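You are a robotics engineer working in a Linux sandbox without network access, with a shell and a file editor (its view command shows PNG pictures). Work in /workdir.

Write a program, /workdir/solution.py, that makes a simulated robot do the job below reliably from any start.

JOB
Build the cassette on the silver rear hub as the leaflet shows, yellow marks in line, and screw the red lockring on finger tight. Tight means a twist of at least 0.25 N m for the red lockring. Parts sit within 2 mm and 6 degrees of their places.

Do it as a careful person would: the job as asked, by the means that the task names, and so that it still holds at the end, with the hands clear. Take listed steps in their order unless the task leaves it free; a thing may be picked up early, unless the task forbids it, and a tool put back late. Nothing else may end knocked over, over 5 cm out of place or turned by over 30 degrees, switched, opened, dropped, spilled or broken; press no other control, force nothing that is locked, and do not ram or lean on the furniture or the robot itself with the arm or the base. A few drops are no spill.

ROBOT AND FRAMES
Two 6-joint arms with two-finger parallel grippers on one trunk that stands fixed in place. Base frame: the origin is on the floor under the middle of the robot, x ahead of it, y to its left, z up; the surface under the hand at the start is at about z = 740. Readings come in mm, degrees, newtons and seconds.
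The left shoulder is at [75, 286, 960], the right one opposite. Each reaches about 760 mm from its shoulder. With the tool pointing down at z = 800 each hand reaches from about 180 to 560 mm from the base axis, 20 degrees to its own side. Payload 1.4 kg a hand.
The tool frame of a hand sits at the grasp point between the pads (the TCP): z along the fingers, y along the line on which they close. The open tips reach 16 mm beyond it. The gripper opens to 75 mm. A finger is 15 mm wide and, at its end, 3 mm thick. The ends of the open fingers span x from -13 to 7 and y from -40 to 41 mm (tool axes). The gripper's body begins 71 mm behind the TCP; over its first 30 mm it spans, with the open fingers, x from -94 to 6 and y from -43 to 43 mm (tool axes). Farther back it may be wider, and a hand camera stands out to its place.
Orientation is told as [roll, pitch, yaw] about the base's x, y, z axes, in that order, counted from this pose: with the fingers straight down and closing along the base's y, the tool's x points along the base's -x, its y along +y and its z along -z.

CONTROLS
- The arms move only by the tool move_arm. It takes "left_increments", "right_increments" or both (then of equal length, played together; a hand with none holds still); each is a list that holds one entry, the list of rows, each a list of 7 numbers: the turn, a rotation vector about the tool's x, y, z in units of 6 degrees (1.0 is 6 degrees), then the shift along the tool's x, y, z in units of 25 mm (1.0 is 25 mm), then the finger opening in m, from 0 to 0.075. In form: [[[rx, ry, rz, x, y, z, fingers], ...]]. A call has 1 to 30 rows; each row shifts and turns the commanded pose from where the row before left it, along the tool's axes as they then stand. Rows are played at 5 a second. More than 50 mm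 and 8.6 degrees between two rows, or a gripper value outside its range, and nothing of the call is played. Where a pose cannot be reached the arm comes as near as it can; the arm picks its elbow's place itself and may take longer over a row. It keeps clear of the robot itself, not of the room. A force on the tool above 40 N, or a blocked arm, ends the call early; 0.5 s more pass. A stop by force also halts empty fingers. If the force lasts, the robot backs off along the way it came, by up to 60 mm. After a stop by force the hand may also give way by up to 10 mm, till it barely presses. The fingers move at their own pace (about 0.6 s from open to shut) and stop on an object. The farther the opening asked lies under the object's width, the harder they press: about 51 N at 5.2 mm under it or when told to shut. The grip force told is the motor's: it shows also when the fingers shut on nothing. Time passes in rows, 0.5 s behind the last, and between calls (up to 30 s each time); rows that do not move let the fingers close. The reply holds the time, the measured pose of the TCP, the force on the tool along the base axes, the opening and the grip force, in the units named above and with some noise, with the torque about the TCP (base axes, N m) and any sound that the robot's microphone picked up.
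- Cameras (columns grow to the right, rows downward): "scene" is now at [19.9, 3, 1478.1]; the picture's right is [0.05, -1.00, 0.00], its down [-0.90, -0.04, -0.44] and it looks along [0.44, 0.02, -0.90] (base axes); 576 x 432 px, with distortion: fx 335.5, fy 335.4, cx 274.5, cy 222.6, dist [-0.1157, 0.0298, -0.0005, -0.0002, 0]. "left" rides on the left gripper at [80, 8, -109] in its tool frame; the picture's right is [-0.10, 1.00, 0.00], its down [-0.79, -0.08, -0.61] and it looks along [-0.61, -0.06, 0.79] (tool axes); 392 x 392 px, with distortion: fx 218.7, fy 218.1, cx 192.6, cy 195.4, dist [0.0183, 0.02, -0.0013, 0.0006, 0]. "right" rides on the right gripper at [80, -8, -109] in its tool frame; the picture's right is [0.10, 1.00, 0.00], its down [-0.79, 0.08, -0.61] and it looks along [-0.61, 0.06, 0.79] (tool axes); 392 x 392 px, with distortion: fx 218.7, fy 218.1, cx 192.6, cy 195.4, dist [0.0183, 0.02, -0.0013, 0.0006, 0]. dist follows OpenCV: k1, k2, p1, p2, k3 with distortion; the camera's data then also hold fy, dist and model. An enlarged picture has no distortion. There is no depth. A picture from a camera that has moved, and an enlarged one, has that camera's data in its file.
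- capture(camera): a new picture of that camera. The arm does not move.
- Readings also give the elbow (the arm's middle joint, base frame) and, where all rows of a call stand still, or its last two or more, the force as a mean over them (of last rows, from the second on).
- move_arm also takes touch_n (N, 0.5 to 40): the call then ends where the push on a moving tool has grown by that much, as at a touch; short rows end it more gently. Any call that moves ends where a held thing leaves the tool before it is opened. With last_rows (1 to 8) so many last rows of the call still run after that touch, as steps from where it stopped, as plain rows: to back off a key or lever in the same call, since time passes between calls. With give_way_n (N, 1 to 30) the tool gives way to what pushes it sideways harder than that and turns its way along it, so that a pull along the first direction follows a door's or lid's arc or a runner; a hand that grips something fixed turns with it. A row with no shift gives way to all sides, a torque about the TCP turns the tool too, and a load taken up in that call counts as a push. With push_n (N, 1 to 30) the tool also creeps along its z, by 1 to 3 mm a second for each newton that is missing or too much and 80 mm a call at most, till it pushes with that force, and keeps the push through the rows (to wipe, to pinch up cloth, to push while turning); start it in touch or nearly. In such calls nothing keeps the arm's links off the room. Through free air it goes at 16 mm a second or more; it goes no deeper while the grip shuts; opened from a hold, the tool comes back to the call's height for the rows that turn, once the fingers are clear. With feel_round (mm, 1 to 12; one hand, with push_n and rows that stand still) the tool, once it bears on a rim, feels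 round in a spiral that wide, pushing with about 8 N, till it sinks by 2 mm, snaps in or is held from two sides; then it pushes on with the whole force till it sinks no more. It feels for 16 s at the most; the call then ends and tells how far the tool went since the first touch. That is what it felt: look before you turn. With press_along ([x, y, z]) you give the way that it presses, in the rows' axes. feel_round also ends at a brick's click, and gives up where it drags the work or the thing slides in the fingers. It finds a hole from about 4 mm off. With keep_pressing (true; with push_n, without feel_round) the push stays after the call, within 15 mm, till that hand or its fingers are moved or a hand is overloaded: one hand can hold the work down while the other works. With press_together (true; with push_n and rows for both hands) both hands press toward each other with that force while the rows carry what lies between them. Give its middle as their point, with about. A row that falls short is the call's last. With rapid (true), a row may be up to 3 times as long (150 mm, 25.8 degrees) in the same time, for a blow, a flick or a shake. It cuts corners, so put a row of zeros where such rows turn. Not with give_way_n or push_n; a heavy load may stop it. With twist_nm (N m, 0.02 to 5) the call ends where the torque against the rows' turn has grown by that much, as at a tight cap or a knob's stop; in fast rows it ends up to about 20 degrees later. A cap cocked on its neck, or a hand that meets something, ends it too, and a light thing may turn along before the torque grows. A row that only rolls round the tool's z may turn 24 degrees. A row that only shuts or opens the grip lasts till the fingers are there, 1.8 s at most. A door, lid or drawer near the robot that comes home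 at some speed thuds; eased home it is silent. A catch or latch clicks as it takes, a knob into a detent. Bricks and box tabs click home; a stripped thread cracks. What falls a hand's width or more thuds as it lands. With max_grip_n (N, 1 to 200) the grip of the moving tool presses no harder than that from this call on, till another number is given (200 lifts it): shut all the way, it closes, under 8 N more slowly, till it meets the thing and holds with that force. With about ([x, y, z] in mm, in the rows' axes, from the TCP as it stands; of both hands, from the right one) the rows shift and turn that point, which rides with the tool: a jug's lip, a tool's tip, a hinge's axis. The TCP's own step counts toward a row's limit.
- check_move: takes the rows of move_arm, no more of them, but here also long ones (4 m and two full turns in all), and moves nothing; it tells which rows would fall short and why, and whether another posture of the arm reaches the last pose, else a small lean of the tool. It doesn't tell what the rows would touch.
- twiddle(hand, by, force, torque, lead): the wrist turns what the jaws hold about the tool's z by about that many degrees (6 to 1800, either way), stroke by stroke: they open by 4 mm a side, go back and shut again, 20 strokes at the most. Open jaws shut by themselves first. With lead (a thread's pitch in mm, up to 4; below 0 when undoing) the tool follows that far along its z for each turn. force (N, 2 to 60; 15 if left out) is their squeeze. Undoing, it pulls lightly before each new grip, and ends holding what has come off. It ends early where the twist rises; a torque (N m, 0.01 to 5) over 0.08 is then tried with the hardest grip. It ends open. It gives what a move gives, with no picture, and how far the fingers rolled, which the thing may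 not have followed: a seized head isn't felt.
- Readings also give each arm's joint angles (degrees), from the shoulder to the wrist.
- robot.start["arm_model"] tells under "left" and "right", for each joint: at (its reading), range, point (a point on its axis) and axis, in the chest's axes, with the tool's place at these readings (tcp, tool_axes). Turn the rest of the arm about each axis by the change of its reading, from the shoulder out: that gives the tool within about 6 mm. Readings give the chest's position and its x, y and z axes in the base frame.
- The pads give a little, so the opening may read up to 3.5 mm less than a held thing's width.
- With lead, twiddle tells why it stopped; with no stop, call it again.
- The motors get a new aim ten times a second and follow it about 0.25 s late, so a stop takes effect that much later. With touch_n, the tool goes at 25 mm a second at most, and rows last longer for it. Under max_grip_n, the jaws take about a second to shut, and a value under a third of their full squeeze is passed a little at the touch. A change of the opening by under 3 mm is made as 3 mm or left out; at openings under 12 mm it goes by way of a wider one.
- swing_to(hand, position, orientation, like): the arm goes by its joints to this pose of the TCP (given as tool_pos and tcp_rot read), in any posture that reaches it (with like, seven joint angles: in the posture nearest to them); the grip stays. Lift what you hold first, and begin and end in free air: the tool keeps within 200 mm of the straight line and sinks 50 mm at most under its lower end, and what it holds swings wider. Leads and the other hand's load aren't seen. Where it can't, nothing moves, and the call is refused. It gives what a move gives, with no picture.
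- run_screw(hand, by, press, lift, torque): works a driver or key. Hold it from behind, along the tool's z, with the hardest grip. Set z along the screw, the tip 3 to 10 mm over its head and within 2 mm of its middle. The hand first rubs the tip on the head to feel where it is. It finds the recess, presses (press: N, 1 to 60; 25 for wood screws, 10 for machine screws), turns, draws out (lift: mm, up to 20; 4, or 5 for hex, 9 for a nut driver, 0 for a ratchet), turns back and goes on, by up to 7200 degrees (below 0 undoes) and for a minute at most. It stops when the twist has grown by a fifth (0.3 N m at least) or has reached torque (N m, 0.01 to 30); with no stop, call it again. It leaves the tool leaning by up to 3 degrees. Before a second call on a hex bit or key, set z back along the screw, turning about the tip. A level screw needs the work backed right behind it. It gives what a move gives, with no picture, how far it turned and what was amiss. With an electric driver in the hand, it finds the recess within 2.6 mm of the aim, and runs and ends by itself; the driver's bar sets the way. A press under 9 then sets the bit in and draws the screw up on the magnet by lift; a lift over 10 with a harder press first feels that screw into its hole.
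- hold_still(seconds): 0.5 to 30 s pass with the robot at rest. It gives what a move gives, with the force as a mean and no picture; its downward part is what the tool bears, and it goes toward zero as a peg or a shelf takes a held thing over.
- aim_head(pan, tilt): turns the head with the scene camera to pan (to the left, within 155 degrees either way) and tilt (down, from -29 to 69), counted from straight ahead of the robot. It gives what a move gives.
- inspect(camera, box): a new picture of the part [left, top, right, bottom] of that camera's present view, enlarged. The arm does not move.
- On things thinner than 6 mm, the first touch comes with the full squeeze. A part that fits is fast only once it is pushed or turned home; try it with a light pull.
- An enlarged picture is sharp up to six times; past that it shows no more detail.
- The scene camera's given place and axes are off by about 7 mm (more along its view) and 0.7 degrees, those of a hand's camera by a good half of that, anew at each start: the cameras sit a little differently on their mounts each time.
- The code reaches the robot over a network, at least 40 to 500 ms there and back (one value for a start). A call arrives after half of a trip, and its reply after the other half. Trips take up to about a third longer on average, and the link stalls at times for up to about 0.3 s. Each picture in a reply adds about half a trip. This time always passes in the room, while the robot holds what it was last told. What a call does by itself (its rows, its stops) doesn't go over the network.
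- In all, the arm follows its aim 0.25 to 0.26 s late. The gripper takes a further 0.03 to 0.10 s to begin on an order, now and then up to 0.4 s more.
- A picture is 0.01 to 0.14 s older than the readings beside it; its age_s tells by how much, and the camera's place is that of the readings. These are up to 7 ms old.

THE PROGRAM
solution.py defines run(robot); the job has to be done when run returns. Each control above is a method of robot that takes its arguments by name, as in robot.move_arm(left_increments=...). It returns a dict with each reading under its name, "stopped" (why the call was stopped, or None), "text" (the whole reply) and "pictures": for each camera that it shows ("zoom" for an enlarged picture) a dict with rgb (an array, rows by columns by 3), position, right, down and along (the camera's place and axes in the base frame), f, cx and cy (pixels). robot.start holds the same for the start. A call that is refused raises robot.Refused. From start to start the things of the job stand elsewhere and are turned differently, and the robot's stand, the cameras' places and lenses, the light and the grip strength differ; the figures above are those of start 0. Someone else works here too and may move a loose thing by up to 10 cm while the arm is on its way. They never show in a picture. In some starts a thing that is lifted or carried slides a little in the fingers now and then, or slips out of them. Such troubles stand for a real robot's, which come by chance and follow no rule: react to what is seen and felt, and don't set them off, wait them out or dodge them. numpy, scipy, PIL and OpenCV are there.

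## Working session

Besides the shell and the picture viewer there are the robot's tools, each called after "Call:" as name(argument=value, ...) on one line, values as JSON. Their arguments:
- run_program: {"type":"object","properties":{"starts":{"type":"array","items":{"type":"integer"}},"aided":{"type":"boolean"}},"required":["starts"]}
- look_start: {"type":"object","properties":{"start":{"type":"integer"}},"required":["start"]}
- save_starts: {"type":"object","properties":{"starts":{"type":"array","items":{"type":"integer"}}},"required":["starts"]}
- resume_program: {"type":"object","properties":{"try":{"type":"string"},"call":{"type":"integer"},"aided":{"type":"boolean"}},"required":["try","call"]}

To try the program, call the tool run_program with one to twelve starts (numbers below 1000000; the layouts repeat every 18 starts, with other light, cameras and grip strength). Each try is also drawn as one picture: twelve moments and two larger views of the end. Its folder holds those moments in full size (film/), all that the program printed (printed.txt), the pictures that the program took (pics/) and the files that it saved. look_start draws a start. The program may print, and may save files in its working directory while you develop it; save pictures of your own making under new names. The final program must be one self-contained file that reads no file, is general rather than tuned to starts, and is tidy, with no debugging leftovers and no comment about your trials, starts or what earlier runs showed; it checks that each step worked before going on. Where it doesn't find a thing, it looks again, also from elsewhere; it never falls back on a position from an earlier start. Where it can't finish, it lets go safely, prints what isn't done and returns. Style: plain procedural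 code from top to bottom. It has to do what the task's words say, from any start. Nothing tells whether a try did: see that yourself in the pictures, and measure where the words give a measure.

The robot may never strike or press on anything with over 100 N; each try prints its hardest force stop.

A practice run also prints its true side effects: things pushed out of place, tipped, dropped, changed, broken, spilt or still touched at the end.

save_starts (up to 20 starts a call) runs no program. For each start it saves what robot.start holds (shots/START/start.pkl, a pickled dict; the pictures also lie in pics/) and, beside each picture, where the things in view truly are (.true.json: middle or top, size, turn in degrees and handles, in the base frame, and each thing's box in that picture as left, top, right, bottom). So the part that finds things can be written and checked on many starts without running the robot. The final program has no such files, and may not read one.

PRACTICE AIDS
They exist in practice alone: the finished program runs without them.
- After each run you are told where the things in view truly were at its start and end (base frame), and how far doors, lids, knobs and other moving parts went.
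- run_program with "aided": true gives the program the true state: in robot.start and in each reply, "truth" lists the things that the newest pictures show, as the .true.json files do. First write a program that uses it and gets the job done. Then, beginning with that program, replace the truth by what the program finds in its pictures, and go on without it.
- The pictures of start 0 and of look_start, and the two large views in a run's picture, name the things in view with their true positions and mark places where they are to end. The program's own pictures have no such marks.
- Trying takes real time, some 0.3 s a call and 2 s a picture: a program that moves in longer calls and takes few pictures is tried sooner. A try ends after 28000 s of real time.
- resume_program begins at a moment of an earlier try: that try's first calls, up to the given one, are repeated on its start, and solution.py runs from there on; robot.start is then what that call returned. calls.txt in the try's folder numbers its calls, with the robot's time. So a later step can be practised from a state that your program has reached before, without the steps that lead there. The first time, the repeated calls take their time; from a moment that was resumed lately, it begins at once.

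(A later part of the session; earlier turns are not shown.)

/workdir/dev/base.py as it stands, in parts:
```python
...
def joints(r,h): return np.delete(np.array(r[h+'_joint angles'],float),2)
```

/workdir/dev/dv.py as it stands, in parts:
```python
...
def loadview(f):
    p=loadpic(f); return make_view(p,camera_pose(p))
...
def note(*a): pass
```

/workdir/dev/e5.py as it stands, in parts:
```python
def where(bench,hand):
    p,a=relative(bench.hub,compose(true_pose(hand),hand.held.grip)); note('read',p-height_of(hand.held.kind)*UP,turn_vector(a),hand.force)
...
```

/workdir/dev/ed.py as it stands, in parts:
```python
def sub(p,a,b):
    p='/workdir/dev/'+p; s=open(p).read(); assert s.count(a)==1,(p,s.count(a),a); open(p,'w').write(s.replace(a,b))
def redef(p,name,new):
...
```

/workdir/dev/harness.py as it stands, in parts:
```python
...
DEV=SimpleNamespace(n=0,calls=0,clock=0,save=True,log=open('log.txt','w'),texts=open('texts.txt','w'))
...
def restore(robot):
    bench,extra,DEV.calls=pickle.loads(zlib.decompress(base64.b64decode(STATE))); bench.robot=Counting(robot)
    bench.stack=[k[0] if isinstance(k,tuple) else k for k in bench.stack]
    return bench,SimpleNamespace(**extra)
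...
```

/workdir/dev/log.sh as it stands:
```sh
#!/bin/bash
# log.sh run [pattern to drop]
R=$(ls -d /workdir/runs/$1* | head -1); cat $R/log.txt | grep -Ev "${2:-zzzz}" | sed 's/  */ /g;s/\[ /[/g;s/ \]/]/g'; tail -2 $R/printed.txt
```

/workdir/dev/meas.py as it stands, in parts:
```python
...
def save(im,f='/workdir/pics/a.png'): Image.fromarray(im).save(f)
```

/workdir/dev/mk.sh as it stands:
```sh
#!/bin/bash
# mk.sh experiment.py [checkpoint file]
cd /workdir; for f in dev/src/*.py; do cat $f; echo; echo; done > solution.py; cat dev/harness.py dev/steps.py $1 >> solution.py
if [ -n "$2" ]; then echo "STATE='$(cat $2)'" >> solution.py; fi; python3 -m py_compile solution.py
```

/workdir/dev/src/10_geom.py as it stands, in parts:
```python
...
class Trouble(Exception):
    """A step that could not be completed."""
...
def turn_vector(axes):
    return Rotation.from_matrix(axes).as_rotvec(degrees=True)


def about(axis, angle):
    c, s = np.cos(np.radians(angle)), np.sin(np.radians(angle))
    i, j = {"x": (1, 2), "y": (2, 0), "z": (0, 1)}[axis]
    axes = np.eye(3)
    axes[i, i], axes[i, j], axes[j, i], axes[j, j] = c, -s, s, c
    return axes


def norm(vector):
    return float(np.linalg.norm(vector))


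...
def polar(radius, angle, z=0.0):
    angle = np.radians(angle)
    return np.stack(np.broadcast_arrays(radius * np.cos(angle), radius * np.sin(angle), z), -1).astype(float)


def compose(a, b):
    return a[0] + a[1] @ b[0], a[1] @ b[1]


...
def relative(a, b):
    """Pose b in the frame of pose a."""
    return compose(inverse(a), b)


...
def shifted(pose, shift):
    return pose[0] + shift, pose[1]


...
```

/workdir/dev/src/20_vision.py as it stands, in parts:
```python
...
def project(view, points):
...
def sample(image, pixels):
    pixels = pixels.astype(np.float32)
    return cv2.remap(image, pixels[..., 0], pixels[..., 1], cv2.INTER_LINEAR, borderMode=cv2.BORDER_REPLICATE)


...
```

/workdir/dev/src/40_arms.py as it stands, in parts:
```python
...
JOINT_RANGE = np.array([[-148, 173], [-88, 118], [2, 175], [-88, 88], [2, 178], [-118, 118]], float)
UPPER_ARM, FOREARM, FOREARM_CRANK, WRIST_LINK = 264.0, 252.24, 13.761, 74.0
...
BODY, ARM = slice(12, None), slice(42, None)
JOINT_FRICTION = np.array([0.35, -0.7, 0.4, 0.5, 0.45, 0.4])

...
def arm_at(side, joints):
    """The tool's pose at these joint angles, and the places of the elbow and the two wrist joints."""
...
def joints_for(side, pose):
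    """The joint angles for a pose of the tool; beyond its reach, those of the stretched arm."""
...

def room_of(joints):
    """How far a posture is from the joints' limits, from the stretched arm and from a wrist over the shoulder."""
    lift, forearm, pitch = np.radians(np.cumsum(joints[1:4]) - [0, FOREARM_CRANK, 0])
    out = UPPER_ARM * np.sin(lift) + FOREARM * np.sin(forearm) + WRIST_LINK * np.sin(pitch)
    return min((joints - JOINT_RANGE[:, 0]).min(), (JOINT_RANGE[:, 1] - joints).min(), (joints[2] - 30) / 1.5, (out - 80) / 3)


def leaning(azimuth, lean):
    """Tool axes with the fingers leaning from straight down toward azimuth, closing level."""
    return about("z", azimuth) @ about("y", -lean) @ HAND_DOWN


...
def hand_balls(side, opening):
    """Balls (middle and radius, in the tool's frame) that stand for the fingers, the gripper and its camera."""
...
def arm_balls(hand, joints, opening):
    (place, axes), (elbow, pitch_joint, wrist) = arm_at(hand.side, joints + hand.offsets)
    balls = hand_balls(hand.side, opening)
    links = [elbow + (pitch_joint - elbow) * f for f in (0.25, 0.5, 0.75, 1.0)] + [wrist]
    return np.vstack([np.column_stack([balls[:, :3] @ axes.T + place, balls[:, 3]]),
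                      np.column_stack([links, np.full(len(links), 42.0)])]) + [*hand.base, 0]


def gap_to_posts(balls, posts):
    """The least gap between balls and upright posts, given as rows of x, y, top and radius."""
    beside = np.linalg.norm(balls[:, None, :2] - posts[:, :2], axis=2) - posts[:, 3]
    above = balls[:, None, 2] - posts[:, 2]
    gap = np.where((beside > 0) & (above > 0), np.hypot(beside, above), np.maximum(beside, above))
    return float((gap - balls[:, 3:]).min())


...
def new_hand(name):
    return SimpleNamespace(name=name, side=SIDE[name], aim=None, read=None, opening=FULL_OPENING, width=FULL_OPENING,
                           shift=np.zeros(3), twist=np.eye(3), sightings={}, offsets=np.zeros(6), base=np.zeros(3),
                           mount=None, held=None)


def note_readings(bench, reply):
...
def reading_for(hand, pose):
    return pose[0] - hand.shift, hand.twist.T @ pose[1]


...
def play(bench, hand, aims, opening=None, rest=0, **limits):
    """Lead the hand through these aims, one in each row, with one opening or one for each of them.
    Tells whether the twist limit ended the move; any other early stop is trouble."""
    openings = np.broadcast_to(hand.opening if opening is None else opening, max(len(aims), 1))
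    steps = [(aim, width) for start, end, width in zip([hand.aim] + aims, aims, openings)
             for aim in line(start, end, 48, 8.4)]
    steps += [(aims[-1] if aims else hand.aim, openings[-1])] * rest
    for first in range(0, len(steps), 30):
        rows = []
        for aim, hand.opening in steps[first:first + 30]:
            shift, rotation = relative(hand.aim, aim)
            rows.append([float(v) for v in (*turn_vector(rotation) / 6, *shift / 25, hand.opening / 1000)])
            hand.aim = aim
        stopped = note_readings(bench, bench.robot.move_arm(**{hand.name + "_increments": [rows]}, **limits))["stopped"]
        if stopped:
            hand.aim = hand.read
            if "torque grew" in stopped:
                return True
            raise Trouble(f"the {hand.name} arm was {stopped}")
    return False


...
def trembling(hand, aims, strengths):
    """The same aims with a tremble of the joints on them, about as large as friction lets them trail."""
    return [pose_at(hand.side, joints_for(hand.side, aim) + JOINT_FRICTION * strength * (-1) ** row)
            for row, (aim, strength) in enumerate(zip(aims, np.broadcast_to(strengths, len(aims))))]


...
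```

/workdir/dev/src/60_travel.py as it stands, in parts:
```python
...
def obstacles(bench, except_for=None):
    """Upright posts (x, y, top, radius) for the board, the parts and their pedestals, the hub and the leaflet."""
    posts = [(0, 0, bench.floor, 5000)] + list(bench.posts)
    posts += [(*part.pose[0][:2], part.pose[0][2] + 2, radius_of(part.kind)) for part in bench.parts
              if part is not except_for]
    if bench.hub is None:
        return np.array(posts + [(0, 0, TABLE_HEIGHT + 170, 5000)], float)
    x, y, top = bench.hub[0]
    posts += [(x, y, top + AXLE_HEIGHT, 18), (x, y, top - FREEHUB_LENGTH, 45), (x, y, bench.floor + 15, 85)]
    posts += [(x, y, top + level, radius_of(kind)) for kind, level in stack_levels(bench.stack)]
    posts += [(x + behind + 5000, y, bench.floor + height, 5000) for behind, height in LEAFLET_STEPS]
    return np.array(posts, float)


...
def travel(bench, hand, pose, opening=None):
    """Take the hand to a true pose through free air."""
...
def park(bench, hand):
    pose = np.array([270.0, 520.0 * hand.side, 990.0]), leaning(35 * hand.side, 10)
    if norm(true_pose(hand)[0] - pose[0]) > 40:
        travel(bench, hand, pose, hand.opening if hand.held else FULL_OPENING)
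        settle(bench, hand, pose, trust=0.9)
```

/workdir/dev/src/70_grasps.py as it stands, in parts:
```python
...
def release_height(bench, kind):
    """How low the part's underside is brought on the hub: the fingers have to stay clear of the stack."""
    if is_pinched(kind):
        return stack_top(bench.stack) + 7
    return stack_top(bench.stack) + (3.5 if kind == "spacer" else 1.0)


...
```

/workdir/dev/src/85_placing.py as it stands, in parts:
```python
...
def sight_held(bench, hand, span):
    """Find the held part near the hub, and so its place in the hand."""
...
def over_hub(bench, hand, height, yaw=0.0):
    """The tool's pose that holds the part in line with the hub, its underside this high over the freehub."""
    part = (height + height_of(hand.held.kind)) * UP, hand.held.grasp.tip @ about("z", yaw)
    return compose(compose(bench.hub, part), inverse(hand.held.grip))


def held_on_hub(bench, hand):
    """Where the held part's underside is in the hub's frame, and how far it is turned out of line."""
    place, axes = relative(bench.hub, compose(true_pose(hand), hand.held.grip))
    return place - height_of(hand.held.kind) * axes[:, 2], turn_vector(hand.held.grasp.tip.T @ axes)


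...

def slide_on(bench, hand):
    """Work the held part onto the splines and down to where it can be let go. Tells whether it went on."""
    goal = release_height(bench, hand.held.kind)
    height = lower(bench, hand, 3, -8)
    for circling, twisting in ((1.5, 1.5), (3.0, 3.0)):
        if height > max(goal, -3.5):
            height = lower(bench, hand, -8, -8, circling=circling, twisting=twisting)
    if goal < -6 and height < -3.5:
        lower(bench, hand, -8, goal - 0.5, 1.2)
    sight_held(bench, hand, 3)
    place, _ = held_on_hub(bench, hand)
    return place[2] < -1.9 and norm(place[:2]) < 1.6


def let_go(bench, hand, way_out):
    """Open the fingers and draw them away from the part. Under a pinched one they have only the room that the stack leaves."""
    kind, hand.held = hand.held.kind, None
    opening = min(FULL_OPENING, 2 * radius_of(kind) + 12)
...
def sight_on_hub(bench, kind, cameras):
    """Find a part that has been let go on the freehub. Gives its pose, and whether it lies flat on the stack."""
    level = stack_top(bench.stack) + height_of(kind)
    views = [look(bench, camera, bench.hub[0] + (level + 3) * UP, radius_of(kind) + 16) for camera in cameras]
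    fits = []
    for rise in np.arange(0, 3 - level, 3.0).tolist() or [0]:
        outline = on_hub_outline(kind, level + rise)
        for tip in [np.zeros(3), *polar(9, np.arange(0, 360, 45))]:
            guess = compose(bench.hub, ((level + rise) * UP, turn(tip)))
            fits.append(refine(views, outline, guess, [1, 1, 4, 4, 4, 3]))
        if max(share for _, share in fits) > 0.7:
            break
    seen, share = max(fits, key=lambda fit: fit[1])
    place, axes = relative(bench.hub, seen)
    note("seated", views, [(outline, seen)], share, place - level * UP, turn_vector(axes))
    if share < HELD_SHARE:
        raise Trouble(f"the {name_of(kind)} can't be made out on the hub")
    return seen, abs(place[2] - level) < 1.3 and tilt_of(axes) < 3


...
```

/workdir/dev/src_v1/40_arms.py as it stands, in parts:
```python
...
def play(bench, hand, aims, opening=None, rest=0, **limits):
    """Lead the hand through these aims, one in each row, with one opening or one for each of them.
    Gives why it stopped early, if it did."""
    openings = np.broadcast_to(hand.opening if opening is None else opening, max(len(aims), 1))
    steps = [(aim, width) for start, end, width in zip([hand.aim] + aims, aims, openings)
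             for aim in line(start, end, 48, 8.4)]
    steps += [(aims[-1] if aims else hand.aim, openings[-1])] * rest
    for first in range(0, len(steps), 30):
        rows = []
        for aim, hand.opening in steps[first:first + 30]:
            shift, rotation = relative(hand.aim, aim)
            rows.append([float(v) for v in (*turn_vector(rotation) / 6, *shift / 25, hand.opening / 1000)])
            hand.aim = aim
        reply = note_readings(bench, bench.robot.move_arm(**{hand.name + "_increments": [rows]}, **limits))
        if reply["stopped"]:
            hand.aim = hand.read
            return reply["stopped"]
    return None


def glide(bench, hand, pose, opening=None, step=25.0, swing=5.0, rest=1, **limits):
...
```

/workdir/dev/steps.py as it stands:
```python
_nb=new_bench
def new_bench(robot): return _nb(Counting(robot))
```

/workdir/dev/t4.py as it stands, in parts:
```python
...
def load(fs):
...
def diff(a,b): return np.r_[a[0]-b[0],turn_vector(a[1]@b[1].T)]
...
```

Call:
resume_program(try="027_start0", call=121)

```text
start 0: the program ran to its end; ended at 326 s after 69 calls; force stops 0; side effects: cog is still touched; picture: runs/031_start0/film.png
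truly, at the start (base frame, mm): twenty-eight-tooth sprocket middle [450.0, 320.0, 770.0], turned -78.0 degrees; black spacer ring middle [275.0, -130.0, 772.0], turned -90.0 degrees; twenty-four-tooth sprocket middle [455.0, 165.0, 770.0], turned -105.0 degrees; black spacer ring middle [275.0, -205.0, 772.0], turned -90.0 degrees; twenty-one-tooth sprocket middle [290.0, 330.0, 770.0], turned -70.0 degrees; black spacer ring middle [275.0, -280.0, 772.0], turned -90.0 degrees; nineteen-tooth sprocket middle [305.0, 205.0, 770.0], turned -98.0 degrees; black spacer ring middle [360.0, -130.0, 772.0], turned -90.0 degrees; seventeen-tooth sprocket middle [465.0, -145.0, 770.0], turned -76.0 degrees; black spacer ring middle [360.0, -205.0, 772.0], turned -90.0 degrees; fifteen-tooth sprocket middle [290.0, 95.0, 770.0], turned -108.0 degrees; black spacer ring middle [360.0, -280.0, 772.0], turned -90.0 degrees; thirteen-tooth sprocket middle [470.0, -340.0, 770.0], turned -81.0 degrees; eleven-tooth sprocket middle [470.0, -248.0, 771.0], turned -102.0 degrees; red lockring middle [325.0, -355.0, 766.0], turned -90.0 degrees; cassette job board middle [375.0, -5.0, 756.0], turned -90.0 degrees
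truly, at the end (base frame, mm): twenty-eight-tooth sprocket middle [435.0, -5.0, 848.0], turned -90.0 degrees; black spacer ring middle [275.0, -130.0, 772.0], turned -90.0 degrees; twenty-four-tooth sprocket middle [434.0, -8.0, 886.0], turned -89.0 degrees; black spacer ring middle [275.0, -205.0, 772.0], turned -90.0 degrees; twenty-one-tooth sprocket middle [290.0, 330.0, 770.0], turned -70.0 degrees; black spacer ring middle [275.0, -280.0, 772.0], turned -90.0 degrees; nineteen-tooth sprocket middle [305.0, 205.0, 770.0], turned -98.0 degrees; black spacer ring middle [435.0, -5.0, 850.0], turned -90.0 degrees; seventeen-tooth sprocket middle [465.0, -145.0, 770.0], turned -76.0 degrees; black spacer ring middle [360.0, -205.0, 772.0], turned -90.0 degrees; fifteen-tooth sprocket middle [290.0, 95.0, 770.0], turned -108.0 degrees; black spacer ring middle [360.0, -280.0, 772.0], turned -90.0 degrees; thirteen-tooth sprocket middle [470.0, -340.0, 770.0], turned -81.0 degrees; eleven-tooth sprocket middle [470.0, -248.0, 771.0], turned -102.0 degrees; red lockring middle [325.0, -355.0, 766.0], turned -90.0 degrees; silver rear hub middle [435.0, -5.0, 819.0], turned -90.0 degrees
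the 24-tooth sprocket doesn't go onto the splines
```

```bash
cd /workdir && sed 's/"right joints allow[^"]*"//;s/"left joints allow[^"]*"//' runs/031*/texts.txt | grep -v '\[\]$' | cut -c1-300 | head -30; grep -v '\[\]$' runs/031*/texts.txt | wc -l;  dev/log.sh 031 'found|CHECKP|TRUTH|\] mark|hub hand' | tail -30
```

```text
146  ["left hand out of reach, approached as far as the arm can: row 14 (row 14: the arm would meet the robot's body; short by 6.0 mm and 0.0 degrees)", ]
147  ["left hand out of reach, approached as far as the arm can: row 6 (row 6: the arm would meet the robot's body; short by 7.0 mm and 1.0 degrees)", , 'the left forearm leant on something, up to 8 N']
148  ["left hand out of reach, approached as far as the arm can: row 6 (row 6: the arm would meet the robot's body; short by 7.0 mm and 2.0 degrees)", , 'the left forearm leant on something, up to 8 N']
151  [, 'the left forearm leant on something, up to 7 N']
169  ["left hand out of reach, approached as far as the arm can: row 18 (row 18: the arm would meet the robot's body; short by 5.0 mm and 0.0 degrees)", ]
170  ["left hand out of reach, approached as far as the arm can: row 6 (row 6: the arm would meet the robot's body; short by 7.0 mm and 1.0 degrees)", , 'the left forearm leant on something, up to 5 N']
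171  ["left hand out of reach, approached as far as the arm can: row 6 (row 6: the arm would meet the robot's body; short by 8.0 mm and 2.0 degrees)", , 'the left forearm leant on something, up to 7 N']
186  [, 'the left forearm leant on something, up to 5 N']
187  ["left hand out of reach, approached as far as the arm can: row 6 (row 6: the arm would meet the robot's body; short by 4.0 mm and 1.0 degrees)", , 'the left forearm leant on something, up to 6 N']
188  ["left hand out of reach, approached as far as the arm can: row 6 (row 6: the arm would meet the robot's body; short by 7.0 mm and 2.0 degrees)", , 'the left forearm leant on something, up to 11 N']
30
[162 280s] on hub [1.1 -0. 4.3] [0.2 0.1 0.1]
[163 284s] settled [-0.4 0.9 -1. 0.2 0.1 0.1]
[165 284s] held #25 0.87 [-0.5 -0.5 -0.1 -0. -0. -0.]
[165 284s] on hub [1. -0.5 1.9] [-0.2 -0.1 0.]
[166 288s] settled [-0.7 -0.3 0.4 -0.1 0. -0.2]
[168 288s] held #27 0.87 [0.5 0.4 0.2 0. -0.1 0.]
[168 288s] on hub [0.3 0. 3.5] [0.1 0.1 -0.2]
[169 294s] lower -8 [-2.1 0.9 0.4] [0.6 0.3 0.1] [-0.9 0.5 0.3]
[170 296s] lower -8 [-2.4 3.2 1.8] [1.2 0.6 0.5] [0.6 -1.4 -0.4]
[171 298s] lower -8 [0.2 1.2 1.4] [1.4 0.6 1.6] [2.5 -2.4 -1.5]
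[173 298s] held #29 0.89 [0.8 1.7 -0.4 -0.1 0. 0.3]
[173 298s] on hub [-0.6 -0.5 1.] [1.5 0.5 1.9]
[174 302s] settled [-3.4 -1. 2.3 0. 0.1 0.6]
[176 302s] held #31 0.85 [-0.6 -1.1 0.1 0. -0. -0.2]
[176 302s] on hub [4.1 1.4 5.3] [-0. -0. 0.4]
[177 307s] settled [-1.9 0.6 2.5 -0.1 -0.1 0.5]
[179 307s] held #33 0.81 [-0. -0.5 0.4 -0. 0.1 -0.1]
[179 307s] on hub [2. -0.5 5.8] [0.2 -0. 0.4]
[180 311s] settled [-0.4 -0.6 2.4 -0.3 -0.1 0.2]
[182 311s] held #35 0.86 [-0.5 0.1 -0.1 0.1 -0.1 0.1]
[182 311s] on hub [1. 0.3 5.4] [0.1 0.2 0.3]
[183 316s] settled [-0.4 0.3 -0.4 0.3 0.2 0.2]
[185 316s] held #37 0.85 [-0.2 -0.9 0.2 -0.1 -0. -0.2]
[185 316s] on hub [0.7 0.3 2.6] [-0.2 -0.2 0.]
[186 321s] lower -8 [1.2 -0.7 3.2] [1. 0.6 0.5] [0.4 0.3 0.7]
[187 323s] lower -8 [2.3 2.3 2.1] [1.4 0.5 0.4] [0.5 -2.1 -0.1]
[188 325s] lower -8 [1.7 5. 5.2] [2. 1. 0.6] [0.3 -2.7 -0.6]
[190 325s] held #39 0.84 [0.8 2. -0.1 -0.1 0.1 0.4]
[190 325s] on hub [1. 3. 5.2] [2.1 0.9 1.]
the 24-tooth sprocket doesn't go onto the splines
```

```bash
cd /workdir && python3 - <<'E'
import sys; sys.path.insert(0,'/workdir/dev')
from dv import *
fs=sorted(glob.glob('runs/027_start13/pics/*scene.png')); print(fs[:6])
for f in [fs[1],fs[0]]+sorted(glob.glob('runs/027_start0/pics/*scene.png'))[1:2]+sorted(glob.glob('runs/027_start6/pics/*scene.png'))[1:2]:
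    v=loadview(f)
    for z in (850,):
      for y in (-150,0,150):
        xs=np.arange(120,230,1.0); P=np.c_[xs,np.full(len(xs),y),np.full(len(xs),z)]
        c=sample(v['image'],project(v,P)[None])[0]; d=np.linalg.norm(np.diff(c,axis=0),axis=1)
        print(f[-30:],z,y,xs[d.argmax()]+.5)
E
cat > dev/x1.py <<'E'
def probe(robot,hand,poses):
    rows=[];a=hand.aim
    for p in poses:
        sh,ro=relative(a,p); a=p
        rows.append([float(v) for v in (*turn_vector(ro) / 6, *sh / 25, .03)])
    return robot.check_move(**{hand.name+'_increments':[rows]})['text']
def run(robot):
    bench,x=restore(robot)
    hand=bench.hands['left']; park(bench,bench.hands['right']); travel(bench,hand,(np.array([400.,60,980]),leaning(-20,80)@about('z',90)))
    def ok(p):
        t=probe(robot,hand,[p]); return 'every row is in reach' in t, t
    def bis(f,a,b):
        if not ok(f(a))[0]: return None
        o,t=ok(f(b))
        if o: return None
        while abs(a-b)>1.5:
            m=(a+b)/2; o,u=ok(f(m))
            if o: a=m
            else: b=m; t=u
        return a if 'body' in t else None
    out=[]; rnd=np.random.default_rng(1)
    while len(out)<45 and DEV.calls<1100:
        ax=leaning(rnd.uniform(-60,20),rnd.uniform(50,92))@about('z',rnd.choice([90,-90]))
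        p0=np.array([470,rnd.uniform(-100,350),rnd.uniform(780,900)])
        way=np.array([-1.,0,0]) if rnd.random()<.6 else np.array([0,0,-1.])
        if way[2]: p0=np.array([rnd.uniform(300,400),p0[1],950])
        f=lambda s:(p0+s*way,ax)
        good=[s for s in range(0,200,5) if room_of(joints_for(1,f(s)))>3]
        if len(good)<10 or np.diff(good).max()>5: continue
        s=bis(f,good[0],good[-1])
        if s is not None: out.append(joints_for(1,f(s)))
    np.save('deck.npy',out); print(len(out))
E
dev/mk.sh dev/x1.py runs/027_start0/cp_2_0.txt
```

```text
['runs/027_start13/pics/000_scene.png', 'runs/027_start13/pics/012_scene.png', 'runs/027_start13/pics/222_scene.png', 'runs/027_start13/pics/229_scene.png', 'runs/027_start13/pics/286_scene.png']
027_start13/pics/012_scene.png 850 -150 199.5
027_start13/pics/012_scene.png 850 0 200.5
027_start13/pics/012_scene.png 850 150 199.5
027_start13/pics/000_scene.png 850 -150 194.5
027_start13/pics/000_scene.png 850 0 193.5
027_start13/pics/000_scene.png 850 150 166.5
/027_start0/pics/013_scene.png 850 -150 190.5
/027_start0/pics/013_scene.png 850 0 189.5
/027_start0/pics/013_scene.png 850 150 188.5
/027_start6/pics/012_scene.png 850 -150 176.5
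/027_start6/pics/012_scene.png 850 0 177.5
/027_start6/pics/012_scene.png 850 150 178.5
```

Call:
resume_program(try="027_start0", call=121)

```text
start 0: the program ran to its end; ended at 330 s after 612 calls; force stops 0; side effects: none; picture: runs/032_start0/film.png
truly, at the start (base frame, mm): twenty-eight-tooth sprocket middle [450.0, 320.0, 770.0], turned -78.0 degrees; black spacer ring middle [275.0, -130.0, 772.0], turned -90.0 degrees; twenty-four-tooth sprocket middle [455.0, 165.0, 770.0], turned -105.0 degrees; black spacer ring middle [275.0, -205.0, 772.0], turned -90.0 degrees; twenty-one-tooth sprocket middle [290.0, 330.0, 770.0], turned -70.0 degrees; black spacer ring middle [275.0, -280.0, 772.0], turned -90.0 degrees; nineteen-tooth sprocket middle [305.0, 205.0, 770.0], turned -98.0 degrees; black spacer ring middle [360.0, -130.0, 772.0], turned -90.0 degrees; seventeen-tooth sprocket middle [465.0, -145.0, 770.0], turned -76.0 degrees; black spacer ring middle [360.0, -205.0, 772.0], turned -90.0 degrees; fifteen-tooth sprocket middle [290.0, 95.0, 770.0], turned -108.0 degrees; black spacer ring middle [360.0, -280.0, 772.0], turned -90.0 degrees; thirteen-tooth sprocket middle [470.0, -340.0, 770.0], turned -81.0 degrees; eleven-tooth sprocket middle [470.0, -248.0, 771.0], turned -102.0 degrees; red lockring middle [325.0, -355.0, 766.0], turned -90.0 degrees; cassette job board middle [375.0, -5.0, 756.0], turned -90.0 degrees
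truly, at the end (base frame, mm): twenty-eight-tooth sprocket middle [435.0, -5.0, 848.0], turned -90.0 degrees; black spacer ring middle [275.0, -130.0, 772.0], turned -90.0 degrees; twenty-four-tooth sprocket middle [455.0, 165.0, 770.0], turned -105.0 degrees; black spacer ring middle [275.0, -205.0, 772.0], turned -90.0 degrees; black spacer ring middle [275.0, -280.0, 772.0], turned -90.0 degrees; nineteen-tooth sprocket middle [305.0, 205.0, 770.0], turned -98.0 degrees; black spacer ring middle [435.0, -5.0, 850.0], turned -90.0 degrees; seventeen-tooth sprocket middle [465.0, -145.0, 770.0], turned -76.0 degrees; black spacer ring middle [360.0, -205.0, 772.0], turned -90.0 degrees; fifteen-tooth sprocket middle [290.0, 95.0, 770.0], turned -108.0 degrees; black spacer ring middle [360.0, -280.0, 772.0], turned -90.0 degrees; thirteen-tooth sprocket middle [470.0, -340.0, 770.0], turned -81.0 degrees; eleven-tooth sprocket middle [470.0, -248.0, 771.0], turned -102.0 degrees; red lockring middle [325.0, -355.0, 766.0], turned -90.0 degrees; silver rear hub middle [435.0, -5.0, 819.0], turned -90.0 degrees; cassette job board middle [375.0, -5.0, 756.0], turned -90.0 degrees
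45
```

```bash
cd /workdir && grep survey runs/027_start6/log.txt; python3 - <<'E'
import sys; sys.path.insert(0,'/workdir/dev')
from dv import *
J=np.load(glob.glob('runs/032*/deck.npy')[0]); h=new_hand('left')
def gaps(j,F,T):
    b=arm_balls(h,j,30.); be=b[:,0]-F; ab=b[:,2]-T
    return np.where((be>0)&(ab>0),np.hypot(be,ab),np.maximum(be,ab))-b[:,3]
for j in J:
    g=gaps(j,180,855); p,(e,pj,w)=arm_at(1,j)
    print(j.round(0),g.argmin(),g.min().round(1),'pj',pj.round(0)[[0,2]],'w',w.round(0)[[0,2]],'cam',compose(p,(np.array([86,9,-118]),np.eye(3)))[0].round(0)[[0,2]])
E
```

```text
[34 17s] survey 15 [546.4 -58.8 879.8] -179.96 746.73
[635 1260s] survey 2 [548.1 -58.9 878. ] 179.83 746.73
[ 56.  42. 150. -61. 144. -54.] 50 -15.8 pj [175. 903.] w [206. 854.] cam [240. 843.]
[ 56.  42. 152. -65. 114. -72.] 50 -19.6 pj [170. 903.] w [202. 856.] cam [300. 836.]
[ 67.  55. 110. -48. 156. -65.] 49 -3.0 pj [198. 890.] w [224. 856.] cam [270. 856.]
[ 67.  -7. 169. -30. 128. -62.] 12 15.5 pj [ 107. 1009.] w [129. 960.] cam [218. 943.]
[ 64.  29. 165. -65. 157. -53.] 50 -6.4 pj [124. 938.] w [149. 891.] cam [180. 887.]
[ 74.  50. 100.  -1. 146. -35.] 50 -16.9 pj [169. 944.] w [179. 880.] cam [232. 865.]
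[ 73.  32. 139. -32. 140. -49.] 42 -11.9 pj [135. 951.] w [150. 895.] cam [222. 880.]
[ 78.  49. 104. -18. 162. -46.] 50 -8.0 pj [142. 941.] w [153. 889.] cam [204. 887.]
[ 60.  28. 141. -36. 113. 111.] 44 -11.5 pj [184. 962.] w [211. 911.] cam [176. 874.]
[ 66.  52. 119. -77. 133. -87.] 49 -2.8 pj [192. 892.] w [221. 887.] cam [317. 894.]
[ 50.  43. 158. -84. 109. -81.] 50 -9.2 pj [167. 902.] w [210. 868.] cam [315. 856.]
[-42.  39. 130.  25.  32. -15.] 44 -33.5 pj [276. 938.] w [263. 866.] cam [176. 834.]
[ 75.  34. 130. -20. 144. -42.] 42 -11.0 pj [133. 957.] w [144. 897.] cam [209. 883.]
[-48.  14. 161. -22.  29.  30.] 44 -1.7 pj [169. 978.] w [192. 912.] cam [166. 883.]
[ 69.  35. 131.  -3. 147. -21.] 50 -13.1 pj [162. 954.] w [170. 884.] cam [194. 866.]
[ 72.  31. 138. -20. 148. -35.] 42 -10.5 pj [141. 956.] w [152. 893.] cam [198. 879.]
[-39.  27. 168. -58.  29.  47.] 44 -21.1 pj [165. 943.] w [204. 889.] cam [176. 864.]
[ 49.  42. 138. -62.  82.  86.] 44 -31.6 pj [226. 912.] w [269. 878.] cam [178. 847.]
[-21.  27. 153. -16.  35.  20.] 44 -32.6 pj [249. 951.] w [269. 881.] cam [177. 847.]
[ 71.  26. 145. -54. 112. -79.] 12 -8.3 pj [135. 964.] w [156. 929.] cam [283. 917.]
[ 62.  34. 153. -66.  92. -89.] 13 -22.6 pj [152. 928.] w [182. 890.] cam [317. 873.]
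[ 70.  40. 134. -48. 123. -68.] 50 -16.1 pj [156. 924.] w [176. 881.] cam [283. 865.]
[ 72.  44. 126. -49. 165. -60.] 50 -13.1 pj [156. 922.] w [177. 884.] cam [212. 887.]
[ 72.  36. 128.  -6. 156. -24.] 50 -11.6 pj [154. 954.] w [163. 885.] cam [190. 876.]
[ 60.  64. 119. -82. 115. -85.] 49 -9.9 pj [212. 826.] w [248. 813.] cam [363. 813.]
[ 57.  49. 136. -70. 109. -81.] 49 -7.5 pj [201. 882.] w [238. 851.] cam [353. 840.]
[ 77.  44. 119. -38. 152. -58.] 50 -6.8 pj [135. 933.] w [149. 890.] cam [220. 886.]
[ 72.  33. 144. -43. 161. -47.] 50 -8.6 pj [132. 940.] w [149. 888.] cam [188. 886.]
[ 71.  64.  87. -47. 172. -76.] 49 -0.2 pj [201. 891.] w [225. 873.] cam [247. 880.]
[ 68.  81.  78. -69. 173. -90.] 48 -15.9 pj [220. 791.] w [247. 791.] cam [261. 800.]
[ 53.  43. 141. -66.  97.  94.] 44 -31.2 pj [205. 906.] w [245. 871.] cam [179. 840.]
[ 64.  43. 142. -67. 109. -80.] 50 -21.7 pj [166. 904.] w [194. 869.] cam [317. 856.]
[ 55.  44. 147. -73. 148. -66.] 50 -0.3 pj [183. 899.] w [221. 865.] cam [256. 862.]
[ 68.  45. 133. -68. 159. -72.] 50 -15.2 pj [163. 905.] w [189. 880.] cam [234. 883.]
[ 74.  44. 132. -68. 136. -77.] 50 -9.5 pj [136. 910.] w [155. 888.] cam [257. 886.]
[ 66.  51. 120. -52. 131. -70.] 50 -3.2 pj [192. 893.] w [219. 858.] cam [311. 849.]
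[ 71.  51. 104.   1. 165. -25.] 50 -24.5 pj [186. 930.] w [196. 862.] cam [215. 859.]
[-25.  21. 154. -13.  36.  22.] 44 -22.1 pj [239. 968.] w [260. 898.] cam [178. 863.]
[ 69.  19. 151. -34. 120. -62.] 12 -7.2 pj [134. 979.] w [152. 925.] cam [253. 902.]
[ 58.  38. 157. -76. 156. -63.] 50 -15.8 pj [153. 916.] w [187. 880.] cam [211. 880.]
[ 63.  44. 141. -72. 120. -79.] 50 -13.5 pj [171. 902.] w [202. 874.] cam [311. 866.]
[ 74.  55.  92.   3. 150. -34.] 50 -18.5 pj [174. 942.] w [184. 878.] cam [234. 865.]
[ 77.  31. 140. -39. 144. -54.] 13 -19.2 pj [116. 953.] w [128. 903.] cam [209. 892.]
[ 70.  31. 159. -64. 159. -55.] 50 -7.2 pj [120. 934.] w [140. 890.] cam [183. 888.]
[ 70.  42. 130. -46. 132. -64.] 50 -17.1 pj [157. 923.] w [177. 880.] cam [271. 867.]
```

```bash
cd /workdir && dev/log.sh 027_start6 'found|CHECKP|TRUTH|\] mark|hub hand|sight|held #' | awk '/PART 13/{p=1} /PART 11/{p=0} p' | cut -c1-110; sed -n '590,612p' runs/027_start6/calls.txt | tr '\n' ';'
```

```text
[565 1117s] PART 13 right [20.7 54.6 0.4] 0.00
[566 1117s] hub scene #370 0.70 [0.2 0. -0.3 0. 0. 0.1]
[571 1132s] settled [-1.2 -0. -1.3 0.1 0.1 -0.2]
[573 1137s] settled [1.2 0. 1.1 -0.1 0. 0.2]
[574 1137s] close_in [-1.2 -0.3 -1.2 0.1 0.1 -0.2]
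[575 1142s] settled [0.4 -0.7 0.3 -0.2 -0.1 -0.1]
[576 1142s] close_in [-0.2 0.7 -0.6 0.1 0.1 0.2]
[577 1144s] gripped 54.50
[578 1147s] picked 54.50 [0. 0.1 -1.]
[582 1151s] on hub [-0.5 2.1 40.1] [0. 0.8 -0.5]
[583 1161s] settled [-1. -0.8 -0.2 -0.2 0.4 -0.]
[586 1161s] on hub [2.2 -0.6 18.8] [0.3 -0.5 -0.]
[587 1167s] settled [-0.5 0.7 -0.9 -0. 0. 0.3]
[590 1167s] on hub [0.4 -0.1 2.2] [-0. 0.1 0.3]
[591 1174s] lower -8 [-3.1 -1.8 -0.7] [-0.7 1.2 -0.1] [-0.4 0. 0.5]
[592 1180s] lower -8 [-5.3 -2.4 -0.2] [-0.6 1.3 -0.5] [0.5 0.9 1.3]
[593 1185s] lower -8 [-6. -2.3 -0.1] [-0.6 1.5 -0.5] [3.4 2.3 2.]
[596 1185s] on hub [-5.1 -4. 0.6] [-0.5 1.2 -0.4]
[597 1191s] settled [0.2 0.1 -0.9 0. -0. 0.1]
[600 1191s] on hub [-0.2 0.6 1.8] [0.1 -0.1 -0.3]
[601 1199s] lower -8 [-3.8 -2. 0.1] [-0.6 1.1 0.] [-2.4 -0.9 1.3]
[602 1204s] lower -8 [-4.6 -2.6 0.] [-0.7 1.3 -0.5] [0.4 0.1 2.]
[603 1209s] lower -8 [-5.9 -2.4 -0.1] [-0.5 1.3 -0.5] [1. 0.6 1.9]
[606 1209s] on hub [-5.5 -3. 0.6] [-0.5 1.2 -0.4]
[607 1215s] settled [-0.2 0.3 -1.4 -0.2 0.2 -0.1]
[610 1215s] on hub [0.5 -0.1 1.6] [0.1 0. -0.3]
[611 1223s] lower -8 [-3.2 -2.3 -0.5] [-0.5 0.9 0.2] [0.2 0.3 1.1]
[612 1228s] lower -8 [-5.3 -3.4 -0.1] [-0.6 1.2 -0.2] [0.7 0.6 0.6]
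[613 1233s] lower -8 [-5.5 -1.9 -0.3] [-0.5 1.1 -0.5] [1.2 1. 2.3]
[616 1233s] on hub [-5.1 -2.4 0.5] [-0.4 1. -0.6]
[616 1233s] TROUBLE the 13-tooth sprocket doesn't go onto the splines
[620 1248s] settled [0.1 1.4 -0.6 0.3 0. 0.1]
[622 1258s] settled [2. -0.3 -3. -0.6 -0.5 -0.3]
[635 1260s] survey 2 [548.1 -58.9 878.] 179.83 746.73
[637 1275s] hub scene #409 0.76 [-0. -0. 0. 0. -0. 0.]
[643 1283s] on hub [-1.5 4. 39.2] [-0.5 0.8 -1.1]
[644 1292s] settled [2.3 -2.3 0.4 -0.2 -0.2 -0.1]
[647 1292s] on hub [-1.7 1.5 19.4] [0.4 0.1 -0.2]
[648 1298s] settled [0.6 -1. -0.9 -0.1 0.1 -0.1]
[651 1298s] on hub [-0.3 -0.2 2.4] [-0.1 -0.1 -0.]
[652 1306s] lower -8 [-2.3 -1.8 -0.7] [-0.5 0.9 0.1] [0.6 -0.6 1.8]
[653 1311s] lower -8 [-5. -2.4 -0.4] [-0.8 1.4 -0.4] [1.8 0.9 2.3]
[654 1316s] lower -8 [-4.5 -1.8 -0.6] [-0.4 1.2 -0.4] [0.3 0.1 1.5]
[657 1316s] on hub [-4.4 -2.2 0.1] [-0.3 1.3 -0.4]
[658 1323s] settled [-1. -0.2 -2.6 -0.3 0.4 0.]
[661 1323s] on hub [1.8 -0.2 0.2] [0.2 -0.5 -0.1]
[662 1328s] settled [-1. -0.3 -0.9 -0.3 0.2 0.]
[665 1328s] on hub [1.2 0.6 2.1] [0.2 -0. -0.]
[666 1334s] settled [0.9 -0.4 1.5 0.4 -0.2 -0.2]
[669 1334s] on hub [-1.5 0.6 5.] [-0.3 0.2 -0.4]
[670 1340s] settled [0.3 0.2 0.8 0. -0.1 0.]
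[673 1340s] on hub [0.1 -0.5 4.2] [-0.1 0.1 -0.]
[674 1347s] lower -8 [-0.6 -0.2 -5.3] [-0.1 0.2 0.1] [-0.6 -1.2 0.]
[677 1347s] on hub [-0.6 -0.1 -4.9] [-0.1 0.2 -0.1]
[681 1354s] seated #449 0.74 [-0.7 0.3 -0.2] [0. -0.1 -0.2]
590 1168.7 s inspect;591 1174.5 s move_arm;592 1179.8 s move_arm;593 1185.1 s move_arm;594 1185.5 s inspect;595 1186.2 s inspect;596 1186.8 s inspect;597 1191.3 s move_arm;598 1191.7 s inspect;599 1192.4 s inspect;600 1193.0 s inspect;601 1198.7 s move_arm;602 1204.0 s move_arm;603 1209.2 s move_arm;604 1209.6 s inspect;605 1210.2 s inspect;606 1210.8 s inspect;607 1215.2 s move_arm;608 1215.6 s inspect;609 1216.3 s inspect;610 1216.9 s inspect;611 1222.6 s move_arm;612 1227.9 s move_arm;
```

```bash
cd /workdir && for s in 6 12; do dev/log.sh 027_start$s 'found|CHECKP|TRUTH|\] mark|hub hand|sight|held #' | grep -E 'PART|lower|seated' | cut -c1-90 | sed 's/^\[[0-9]* //' | awk '/PART/{printf "\n%s %s %s:",$1,$3,$4} /lower/{printf " L%s%s %s %s",$3,$4,$5,$6} /seated/{printf " S %s %s",$4,$7}'; echo; done;  dev/log.sh 027_start12 'found|CHECKP|TRUTH|\] mark|hub hand|sight|held #|settled' | awk '/PART lockring/{p=1} p' | cut -c1-100 | awk 'NR<26||NR>66'
```

```text
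54s] 28 left: L-8[-0.5 -0.1 -5.1] L-26.85[-0.3 -0.7 -24.1] S 0.91 -0.3]
134s] spacer right: L-8[-0.5 -0. -7.3] L-28.55[-0.1 -0.5 -25.3] S 0.91 -1.]
235s] 24 left: L-8[-0. -0.3 -6.1] L-22.20[-0.2 0.3 -18.7] S 0.73 0.7]
304s] spacer right: L-8[0.3 -0.3 -6.1] L-23.90[0.5 -1.5 -21.6] S 0.94 0.1]
375s] 21 left: L-8[0.6 0.8 -4.] L-17.55[0. 0.5 -14.5] S 0.80 0.6]
452s] spacer right: L-8[-0.3 -0.3 -7.6] L-19.25[-0.4 -0.1 -17.5] S 0.96 -1.1]
542s] 19 left: L-8[0.2 0. -6.4] L-12.90[0.2 0.4 -11.1] S 0.73 1.]
633s] spacer right: L-8[0.1 0.9 -6.6] L-14.60[-0. 0.9 -11.8] S 0.84 0.]
704s] 17 right: L-8[-2.6 -2.2 -0.4] L-8[-5.4 -3.6 0.1] L-8[-4.7 -2.4 -0.2] L-8[0.5 0.5 -6.2] L-14.25[1.2 -0.2 -11.2] S 0.79 0.5]
814s] spacer right: L-8[-0.7 0. -3.8] L-9.95[-0.6 -0.2 -4.] S 0.90 -0.3]
888s] 15 left: L-8[-2. 2.4 -0.2] L-8[-3.3 3. -0.1] L-8[-5.2 3.7 0.1] L-8[-3.6 3. 0.4] L-8[-4.2 4.1 0.8] L-8[-3.6 3.1 0.5] L-8[0.2 -0.3 -6.5] L-9.60[0.7 -0.6 -7.8] S 0.73 1.3]
1049s] spacer right: L-8[-0.1 -0.6 -5.7] S 0.85 0.]
1117s] 13 right: L-8[-3.1 -1.8 -0.7] L-8[-5.3 -2.4 -0.2] L-8[-6. -2.3 -0.1] L-8[-3.8 -2. 0.1] L-8[-4.6 -2.6 0.] L-8[-5.9 -2.4 -0.1] L-8[-3.2 -2.3 -0.5] L-8[-5.3 -3.4 -0.1] L-8[-5.5 -1.9 -0.3] L-8[-2.3 -1.8 -0.7] L-8[-5. -2.4 -0.4] L-8[-4.5 -1.8 -0.6] L-8[-0.6 -0.2 -5.3] S 0.74 -0.2]
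1354s] 11 right: L-8[-0.2 -0.2 -4.9] S 0.83 -0.2]
1416s] lockring right: L-3[-0.1 0.1 1.7]

43s] 28 left: L-8[0.7 0.7 -7.8] L-26.85[0.4 1.1 -24.] S 0.81 0.1]
120s] spacer right: L-8[0.1 0.2 -8.8] L-28.55[0.2 0.4 -28.7] S 0.94 -0.9]
198s] 24 left: L-8[-0.3 1.8 -0.6] L-8[0.6 0.2 -12.2] L-22.20[0.2 -0.1 -20.7] S 0.75 2.5] S 0.74 0.7]
296s] spacer right: L-8[0.2 0.3 -7.5] L-23.90[0.1 0.8 -20.6] S 0.87 0.4]
361s] 21 left: L-8[0. 0. -8.4] L-17.55[-0.1 0. -15.1] S 0.82 0.2]
423s] spacer right: L-8[-0.2 0. -6.7] L-19.25[-0.2 -0.2 -16.3] S 0.91 -0.6]
486s] 19 left: L-8[-1.7 1.2 0.1] L-8[-1.3 1.1 -0.] L-8[-1.7 0.5 -0.1] L-8[0.2 0.5 -5.] L-12.90[0.5 0.4 -8.8] S 0.84 0.6]
578s] spacer right: L-8[-0.7 -0. -6.] L-14.60[-0.3 -0. -11.1] S 0.90 -0.8]
643s] 17 right: L-8[0.3 0.3 -6.5] L-14.25[0.4 -0.2 -13.] S 0.75 -0.1]
715s] spacer right: L-8[-0.2 -0.4 -7.3] L-9.95[0.3 -0.7 -8.8] S 0.91 -0.7]
770s] 15 left: L-8[0.2 0.7 -6.7] L-9.60[0.1 1.2 -7.5] S 0.71 0.4]
834s] spacer right: L-8[0.1 -0.9 -4.] S 0.69 0.5] S 0.67 1.6] S 0.66 -0.1]
951s] 13 right: L-8[0.4 0. -4.5] S 0.82 0.2]
1017s] 11 right: L-8[-0.2 -0.2 -3.3] S 0.85 -0.2]
1094s] lockring right: L-3[-0.3 0.7 2.]
[674 1094s] PART lockring right [21.3 66.9 0.7] 0.00
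[675 1094s] hub scene #439 0.74 [-0. -0. 0. 0. 0. 0.]
[683 1110s] close_in [-0.7 -0. 0.1 0. 0.2 0.1]
[685 1114s] close_in [-0.2 0.3 0. -0.3 0. -0.1]
[686 1116s] gripped 37.20
[687 1118s] picked 37.20 [1.1 0.1 -1.9]
[691 1122s] on hub [-1.6 0.9 38.7] [-0.4 0.1 -1.1]
[695 1129s] on hub [0.4 0.9 17.] [0. 0.1 0.3]
[699 1134s] on hub [-0.4 -0.1 5.] [-0.3 0.2 -0.2]
[700 1138s] lower -3 [-0.3 0.7 2.] [0. 0.5 0.1] [-0.5 0.1 0.5]
[704 1141s] on hub [-0.1 0.2 2.1] [0. -0. -58.6]
[706 1146s] strokes right 10 105 -20
[711 1165s] ring #463 0.98 [0. -0.1 12.1]
[713 1167s] ring #465 0.93 [0. -0.1 12.2]
[715 1172s] ring grip 37.40 [0.3 0.4 1.2]
[716 1178s] stroke 125 False 37.40 [2. 0.8 1.2] [-3. 3. 3.]
[718 1185s] ring #467 0.93 [0. -0.1 11.7]
[720 1190s] ring grip 37.80 [0.1 0.5 0.8]
[721 1196s] stroke 125 False 37.80 [1.4 -0.1 3.9] [5. -3. 6.]
[723 1202s] ring #469 0.92 [-0.1 -0.1 11.4]
[725 1208s] ring grip 38.20 [0.4 0.5 -1.]
[726 1213s] stroke 125 False 38.20 [-3.1 -2.6 0.6] [45. -20. 9.]
[728 1220s] ring #471 0.90 [0. -0.1 11.]
[730 1225s] ring grip 38.40 [0.9 -0. 0.2]
[731 1231s] stroke 125 False 38.40 [1.7 0.1 2.4] [36. -18. 12.]
[808 1504s] STOPPED stopped in row 14 (right hand): the torque grew by the amount asked; the command
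[808 1504s] stroke 60 True 37.10 [1.1 0.8 0.6] [-17. -10. -3.]
[810 1508s] ring #501 0.92 [-0.1 -0.1 5.7]
[812 1513s] ring grip 37.20 [0.7 -1.5 0.]
[813 1514s] STOPPED stopped in row 3 (right hand): the torque grew by the amount asked; the commande
[813 1514s] stroke 5 True 37.10 [-1.7 -0.4 0.3] [-4. -11. -10.]
[815 1516s] ring #503 0.92 [-0.1 -0.1 5.7]
The cassette is built and the lockring is tight.
```

```bash
cd /workdir
python3 - <<'E'
import sys; sys.path.insert(0,'dev')
from ed import *
sub('src/40_arms.py',"JOINT_FRICTION = np","DECK = np.array([[165 - 5000.0, 0.0, 853.0, 5000.0]])\nJOINT_FRICTION = np")
redef('src/40_arms.py','room_of','''
def room_of(joints):
    """How far a posture is from the joints' limits, the stretched arm, a wrist over the shoulder and the robot's deck."""
    lift, forearm, pitch = np.radians(np.cumsum(joints[1:4]) - [0, FOREARM_CRANK, 0])
    out = UPPER_ARM * np.sin(lift) + FOREARM * np.sin(forearm) + WRIST_LINK * np.sin(pitch)
    room = min((joints - JOINT_RANGE[:, 0]).min(), (JOINT_RANGE[:, 1] - joints).min(), (joints[2] - 30) / 1.5, (out - 80) / 3)
    return room if room < 0 else min(room, (gap_to_posts(balls_at(1, joints, 40.0), DECK) - 8) / 1.5)
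''')
redef('src/40_arms.py','arm_balls','''
def balls_at(side, joints, opening):
    (place, axes), (elbow, pitch_joint, wrist) = arm_at(side, joints)
    balls = hand_balls(side, opening)
    links = [elbow + (pitch_joint - elbow) * f for f in (0.25, 0.5, 0.75, 1.0)] + [wrist]
    return np.vstack([np.column_stack([balls[:, :3] @ axes.T + place, balls[:, 3]]),
                      np.column_stack([links, [42, 42, 45, 50, 42]])])


def arm_balls(hand, joints, opening):
    return balls_at(hand.side, joints + hand.offsets, opening) + [*hand.base, 0]
''')
sub('src/40_arms.py','''        stopped = note_readings(bench, bench.robot.move_arm(**{hand.name + "_increments": [rows]}, **limits))["stopped"]
        if stopped:
            hand.aim = hand.read
            if "torque grew" in stopped:
                return True
            raise Trouble(f"the {hand.name} arm was {stopped}")
''','''        reply = note_readings(bench, bench.robot.move_arm(**{hand.name + "_increments": [rows]}, **limits))
        if reply["stopped"] or "out of reach" in reply["text"]:
            hand.aim = hand.read
            if "torque grew" in str(reply["stopped"]):
                return True
            raise Trouble(f"the {hand.name} arm was {reply['stopped'] or 'short of its aim'}")
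''')
sub('src/60_travel.py',"posts = [(0, 0, bench.floor, 5000)] + list(bench.posts)","posts = [(0, 0, bench.floor, 5000), *DECK, *bench.posts]")
redef('src/85_placing.py','lower','''
def lower(bench, hand, start, end, step=0.6, circling=0.0, twisting=0.0, aside=(0, 0, 0)):
    """Lower the held part with a tremble, circling and twisting that much, with the aim that far aside.
    Gives the place it has got to in the hub's frame."""
    def aim_at(height, yaw=0.0, shift=0.0):
        return reading_for(hand, shifted(over_hub(bench, hand, height, yaw), bench.hub[1] @ aside + shift))

    heights = np.linspace(start, end, max(int(abs(start - end) / step), 18 if circling else 6))
    aims = [aim_at(height, twisting * np.sin(0.7 * row), polar(circling, 47 * row)) for row, height in enumerate(heights)]
    play(bench, hand, trembling(hand, aims + [aim_at(end)] * 4, [1.4] * len(aims) + [1.2, 1.0, 0.8, 0]))
    note("lower", end, *held_on_hub(bench, hand), hand.force)
    return held_on_hub(bench, hand)[0]
''')
redef('src/85_placing.py','slide_on','''
def slide_on(bench, hand):
    """Work the held part onto the splines and down to where it can be let go. Tells whether it went on.
    A part that bears on the freehub's rim skates aside as the arm gives, so the aim is set against that."""
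    goal = release_height(bench, hand.held.kind)
    entered = max(goal, -3.0)
    place, aside = lower(bench, hand, 3, -8), np.zeros(3)
    for circling, twisting in ((1.0, 1.0), (1.5, 1.5), (2.5, 2.5)):
        if place[2] > entered:
            aside -= place * [1, 1, 0]
            place = lower(bench, hand, -8, -8, circling=circling, twisting=twisting, aside=aside)
    if place[2] < entered and (goal < -6 or aside.any()):
        lower(bench, hand, -8, min(goal - 0.5, -8), 1.2)
    sight_held(bench, hand, 3)
    place, _ = held_on_hub(bench, hand)
    return place[2] < -1.9 and norm(place[:2]) < 1.6
''')
sub('src/85_placing.py',"abs(place[2] - level) < 1.3 and","abs(place[2] - level) < 1.8 and")
E
cat dev/plans.py; python3 - <<'E'
import sys; sys.path.insert(0,'/workdir/dev')
from dv import *
J=np.load(glob.glob('runs/032*/deck.npy')[0])
print(np.array([gap_to_posts(balls_at(1,j,30.),DECK) for j in J]).round(0))
E
time python3 dev/plans.py 0 1
```

```text
exec(open('dev/dv.py').read()); exec(open('dev/fake.py').read())
def travel(b,h,p,o=None): h.read=h.aim=p
for hub in [HUBS[int(a)] for a in sys.argv[1:]]:
    b=fake(hub); out=[]; t=time.time()
    for kind in LEAFLET_ORDER:
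        part=min((p for p in b.parts if p.kind==kind),key=lambda p:norm(p.pose[0]-b.hub[0]))
        try:
            g=plan_grasp(b,part); z=(b.hub[1]@g.hold[1])[:,2]
            s=f'{str(kind)[:2]}{g.hand.name[0]} {bearing(z):.0f}/{np.degrees(np.arccos(-(g.take[1])[2,2])):.0f}{"t"*(tilt_of(g.tip)>1)} r{g.info[0]:.0f} g{g.info[1]:.0f} s{g.info[2]:.1f}'
            try: go_and_watch(b,b.hands[OTHER[g.hand.name]],g.postures)
            except Trouble: s+=' NOWATCH'
        except Trouble: s=f'{kind} NONE'
        if kind!='spacer' or len(b.stack) in(1,11) or 'NO' in s: out.append(s)
        b.parts=[p for p in b.parts if p is not part]; b.posts.append((*part.pose[0][:2],b.floor+25,21.5)); b.stack.append(kind)
    print(hub,round(time.time()-t),' | '.join(out),flush=True)
[ -0.  -4.  -1.  19.  -4. -11.  -1.  -6.  -6.  -2.  -0.  -4.  -2.   2. -11.  -2.  -8. -16. -10.   4.  -8. -12.  -9. -10.  -3.  -3.  -5.  -7.   3.  -4. -16.  -8.   0.  -6.  -7.
  -2.  -9.  -7.  -5.  -7.  -1.  -9.  -8.  -5. -12.]
(435, -5) 10 28l -80/68t r13 g8 s0.9 | spr 30/15 r16 g22 s0.6 | 24l -80/62t r10 g6 s0.9 | 21r 80/50t r12 g10 s0.9 NOWATCH | 19l -85/68t r12 g8 s0.9 | 17r 30/15 r16 g26 s0.6 | 15l -30/15 r14 g32 s0.5 | spr 50/15 r15 g32 s0.4 | 13r 30/15 r15 g28 s0.6 | 11r 30/15 r15 g26 s0.6 | lor 30/15 r14 g55 s0.7
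(485, -5) 10 28l -75/68t r18 g8 s0.9 | spr 30/25 r19 g34 s0.5 | 24l -70/62t r12 g7 s0.9 | 21l -85/68 r10 g8 s0.9 | 19l -80/68 r16 g8 s0.8 | 17r 30/25 r19 g38 s0.5 | 15l -30/25 r17 g52 s0.5 | spr 30/25 r17 g33 s0.5 | 13r 30/25 r18 g44 s0.5 | 11r 30/25 r17 g45 s0.5 | lor 30/25 r16 g65 s0.5
real	0m20.676s
user	0m20.556s
sys	0m0.064s
```

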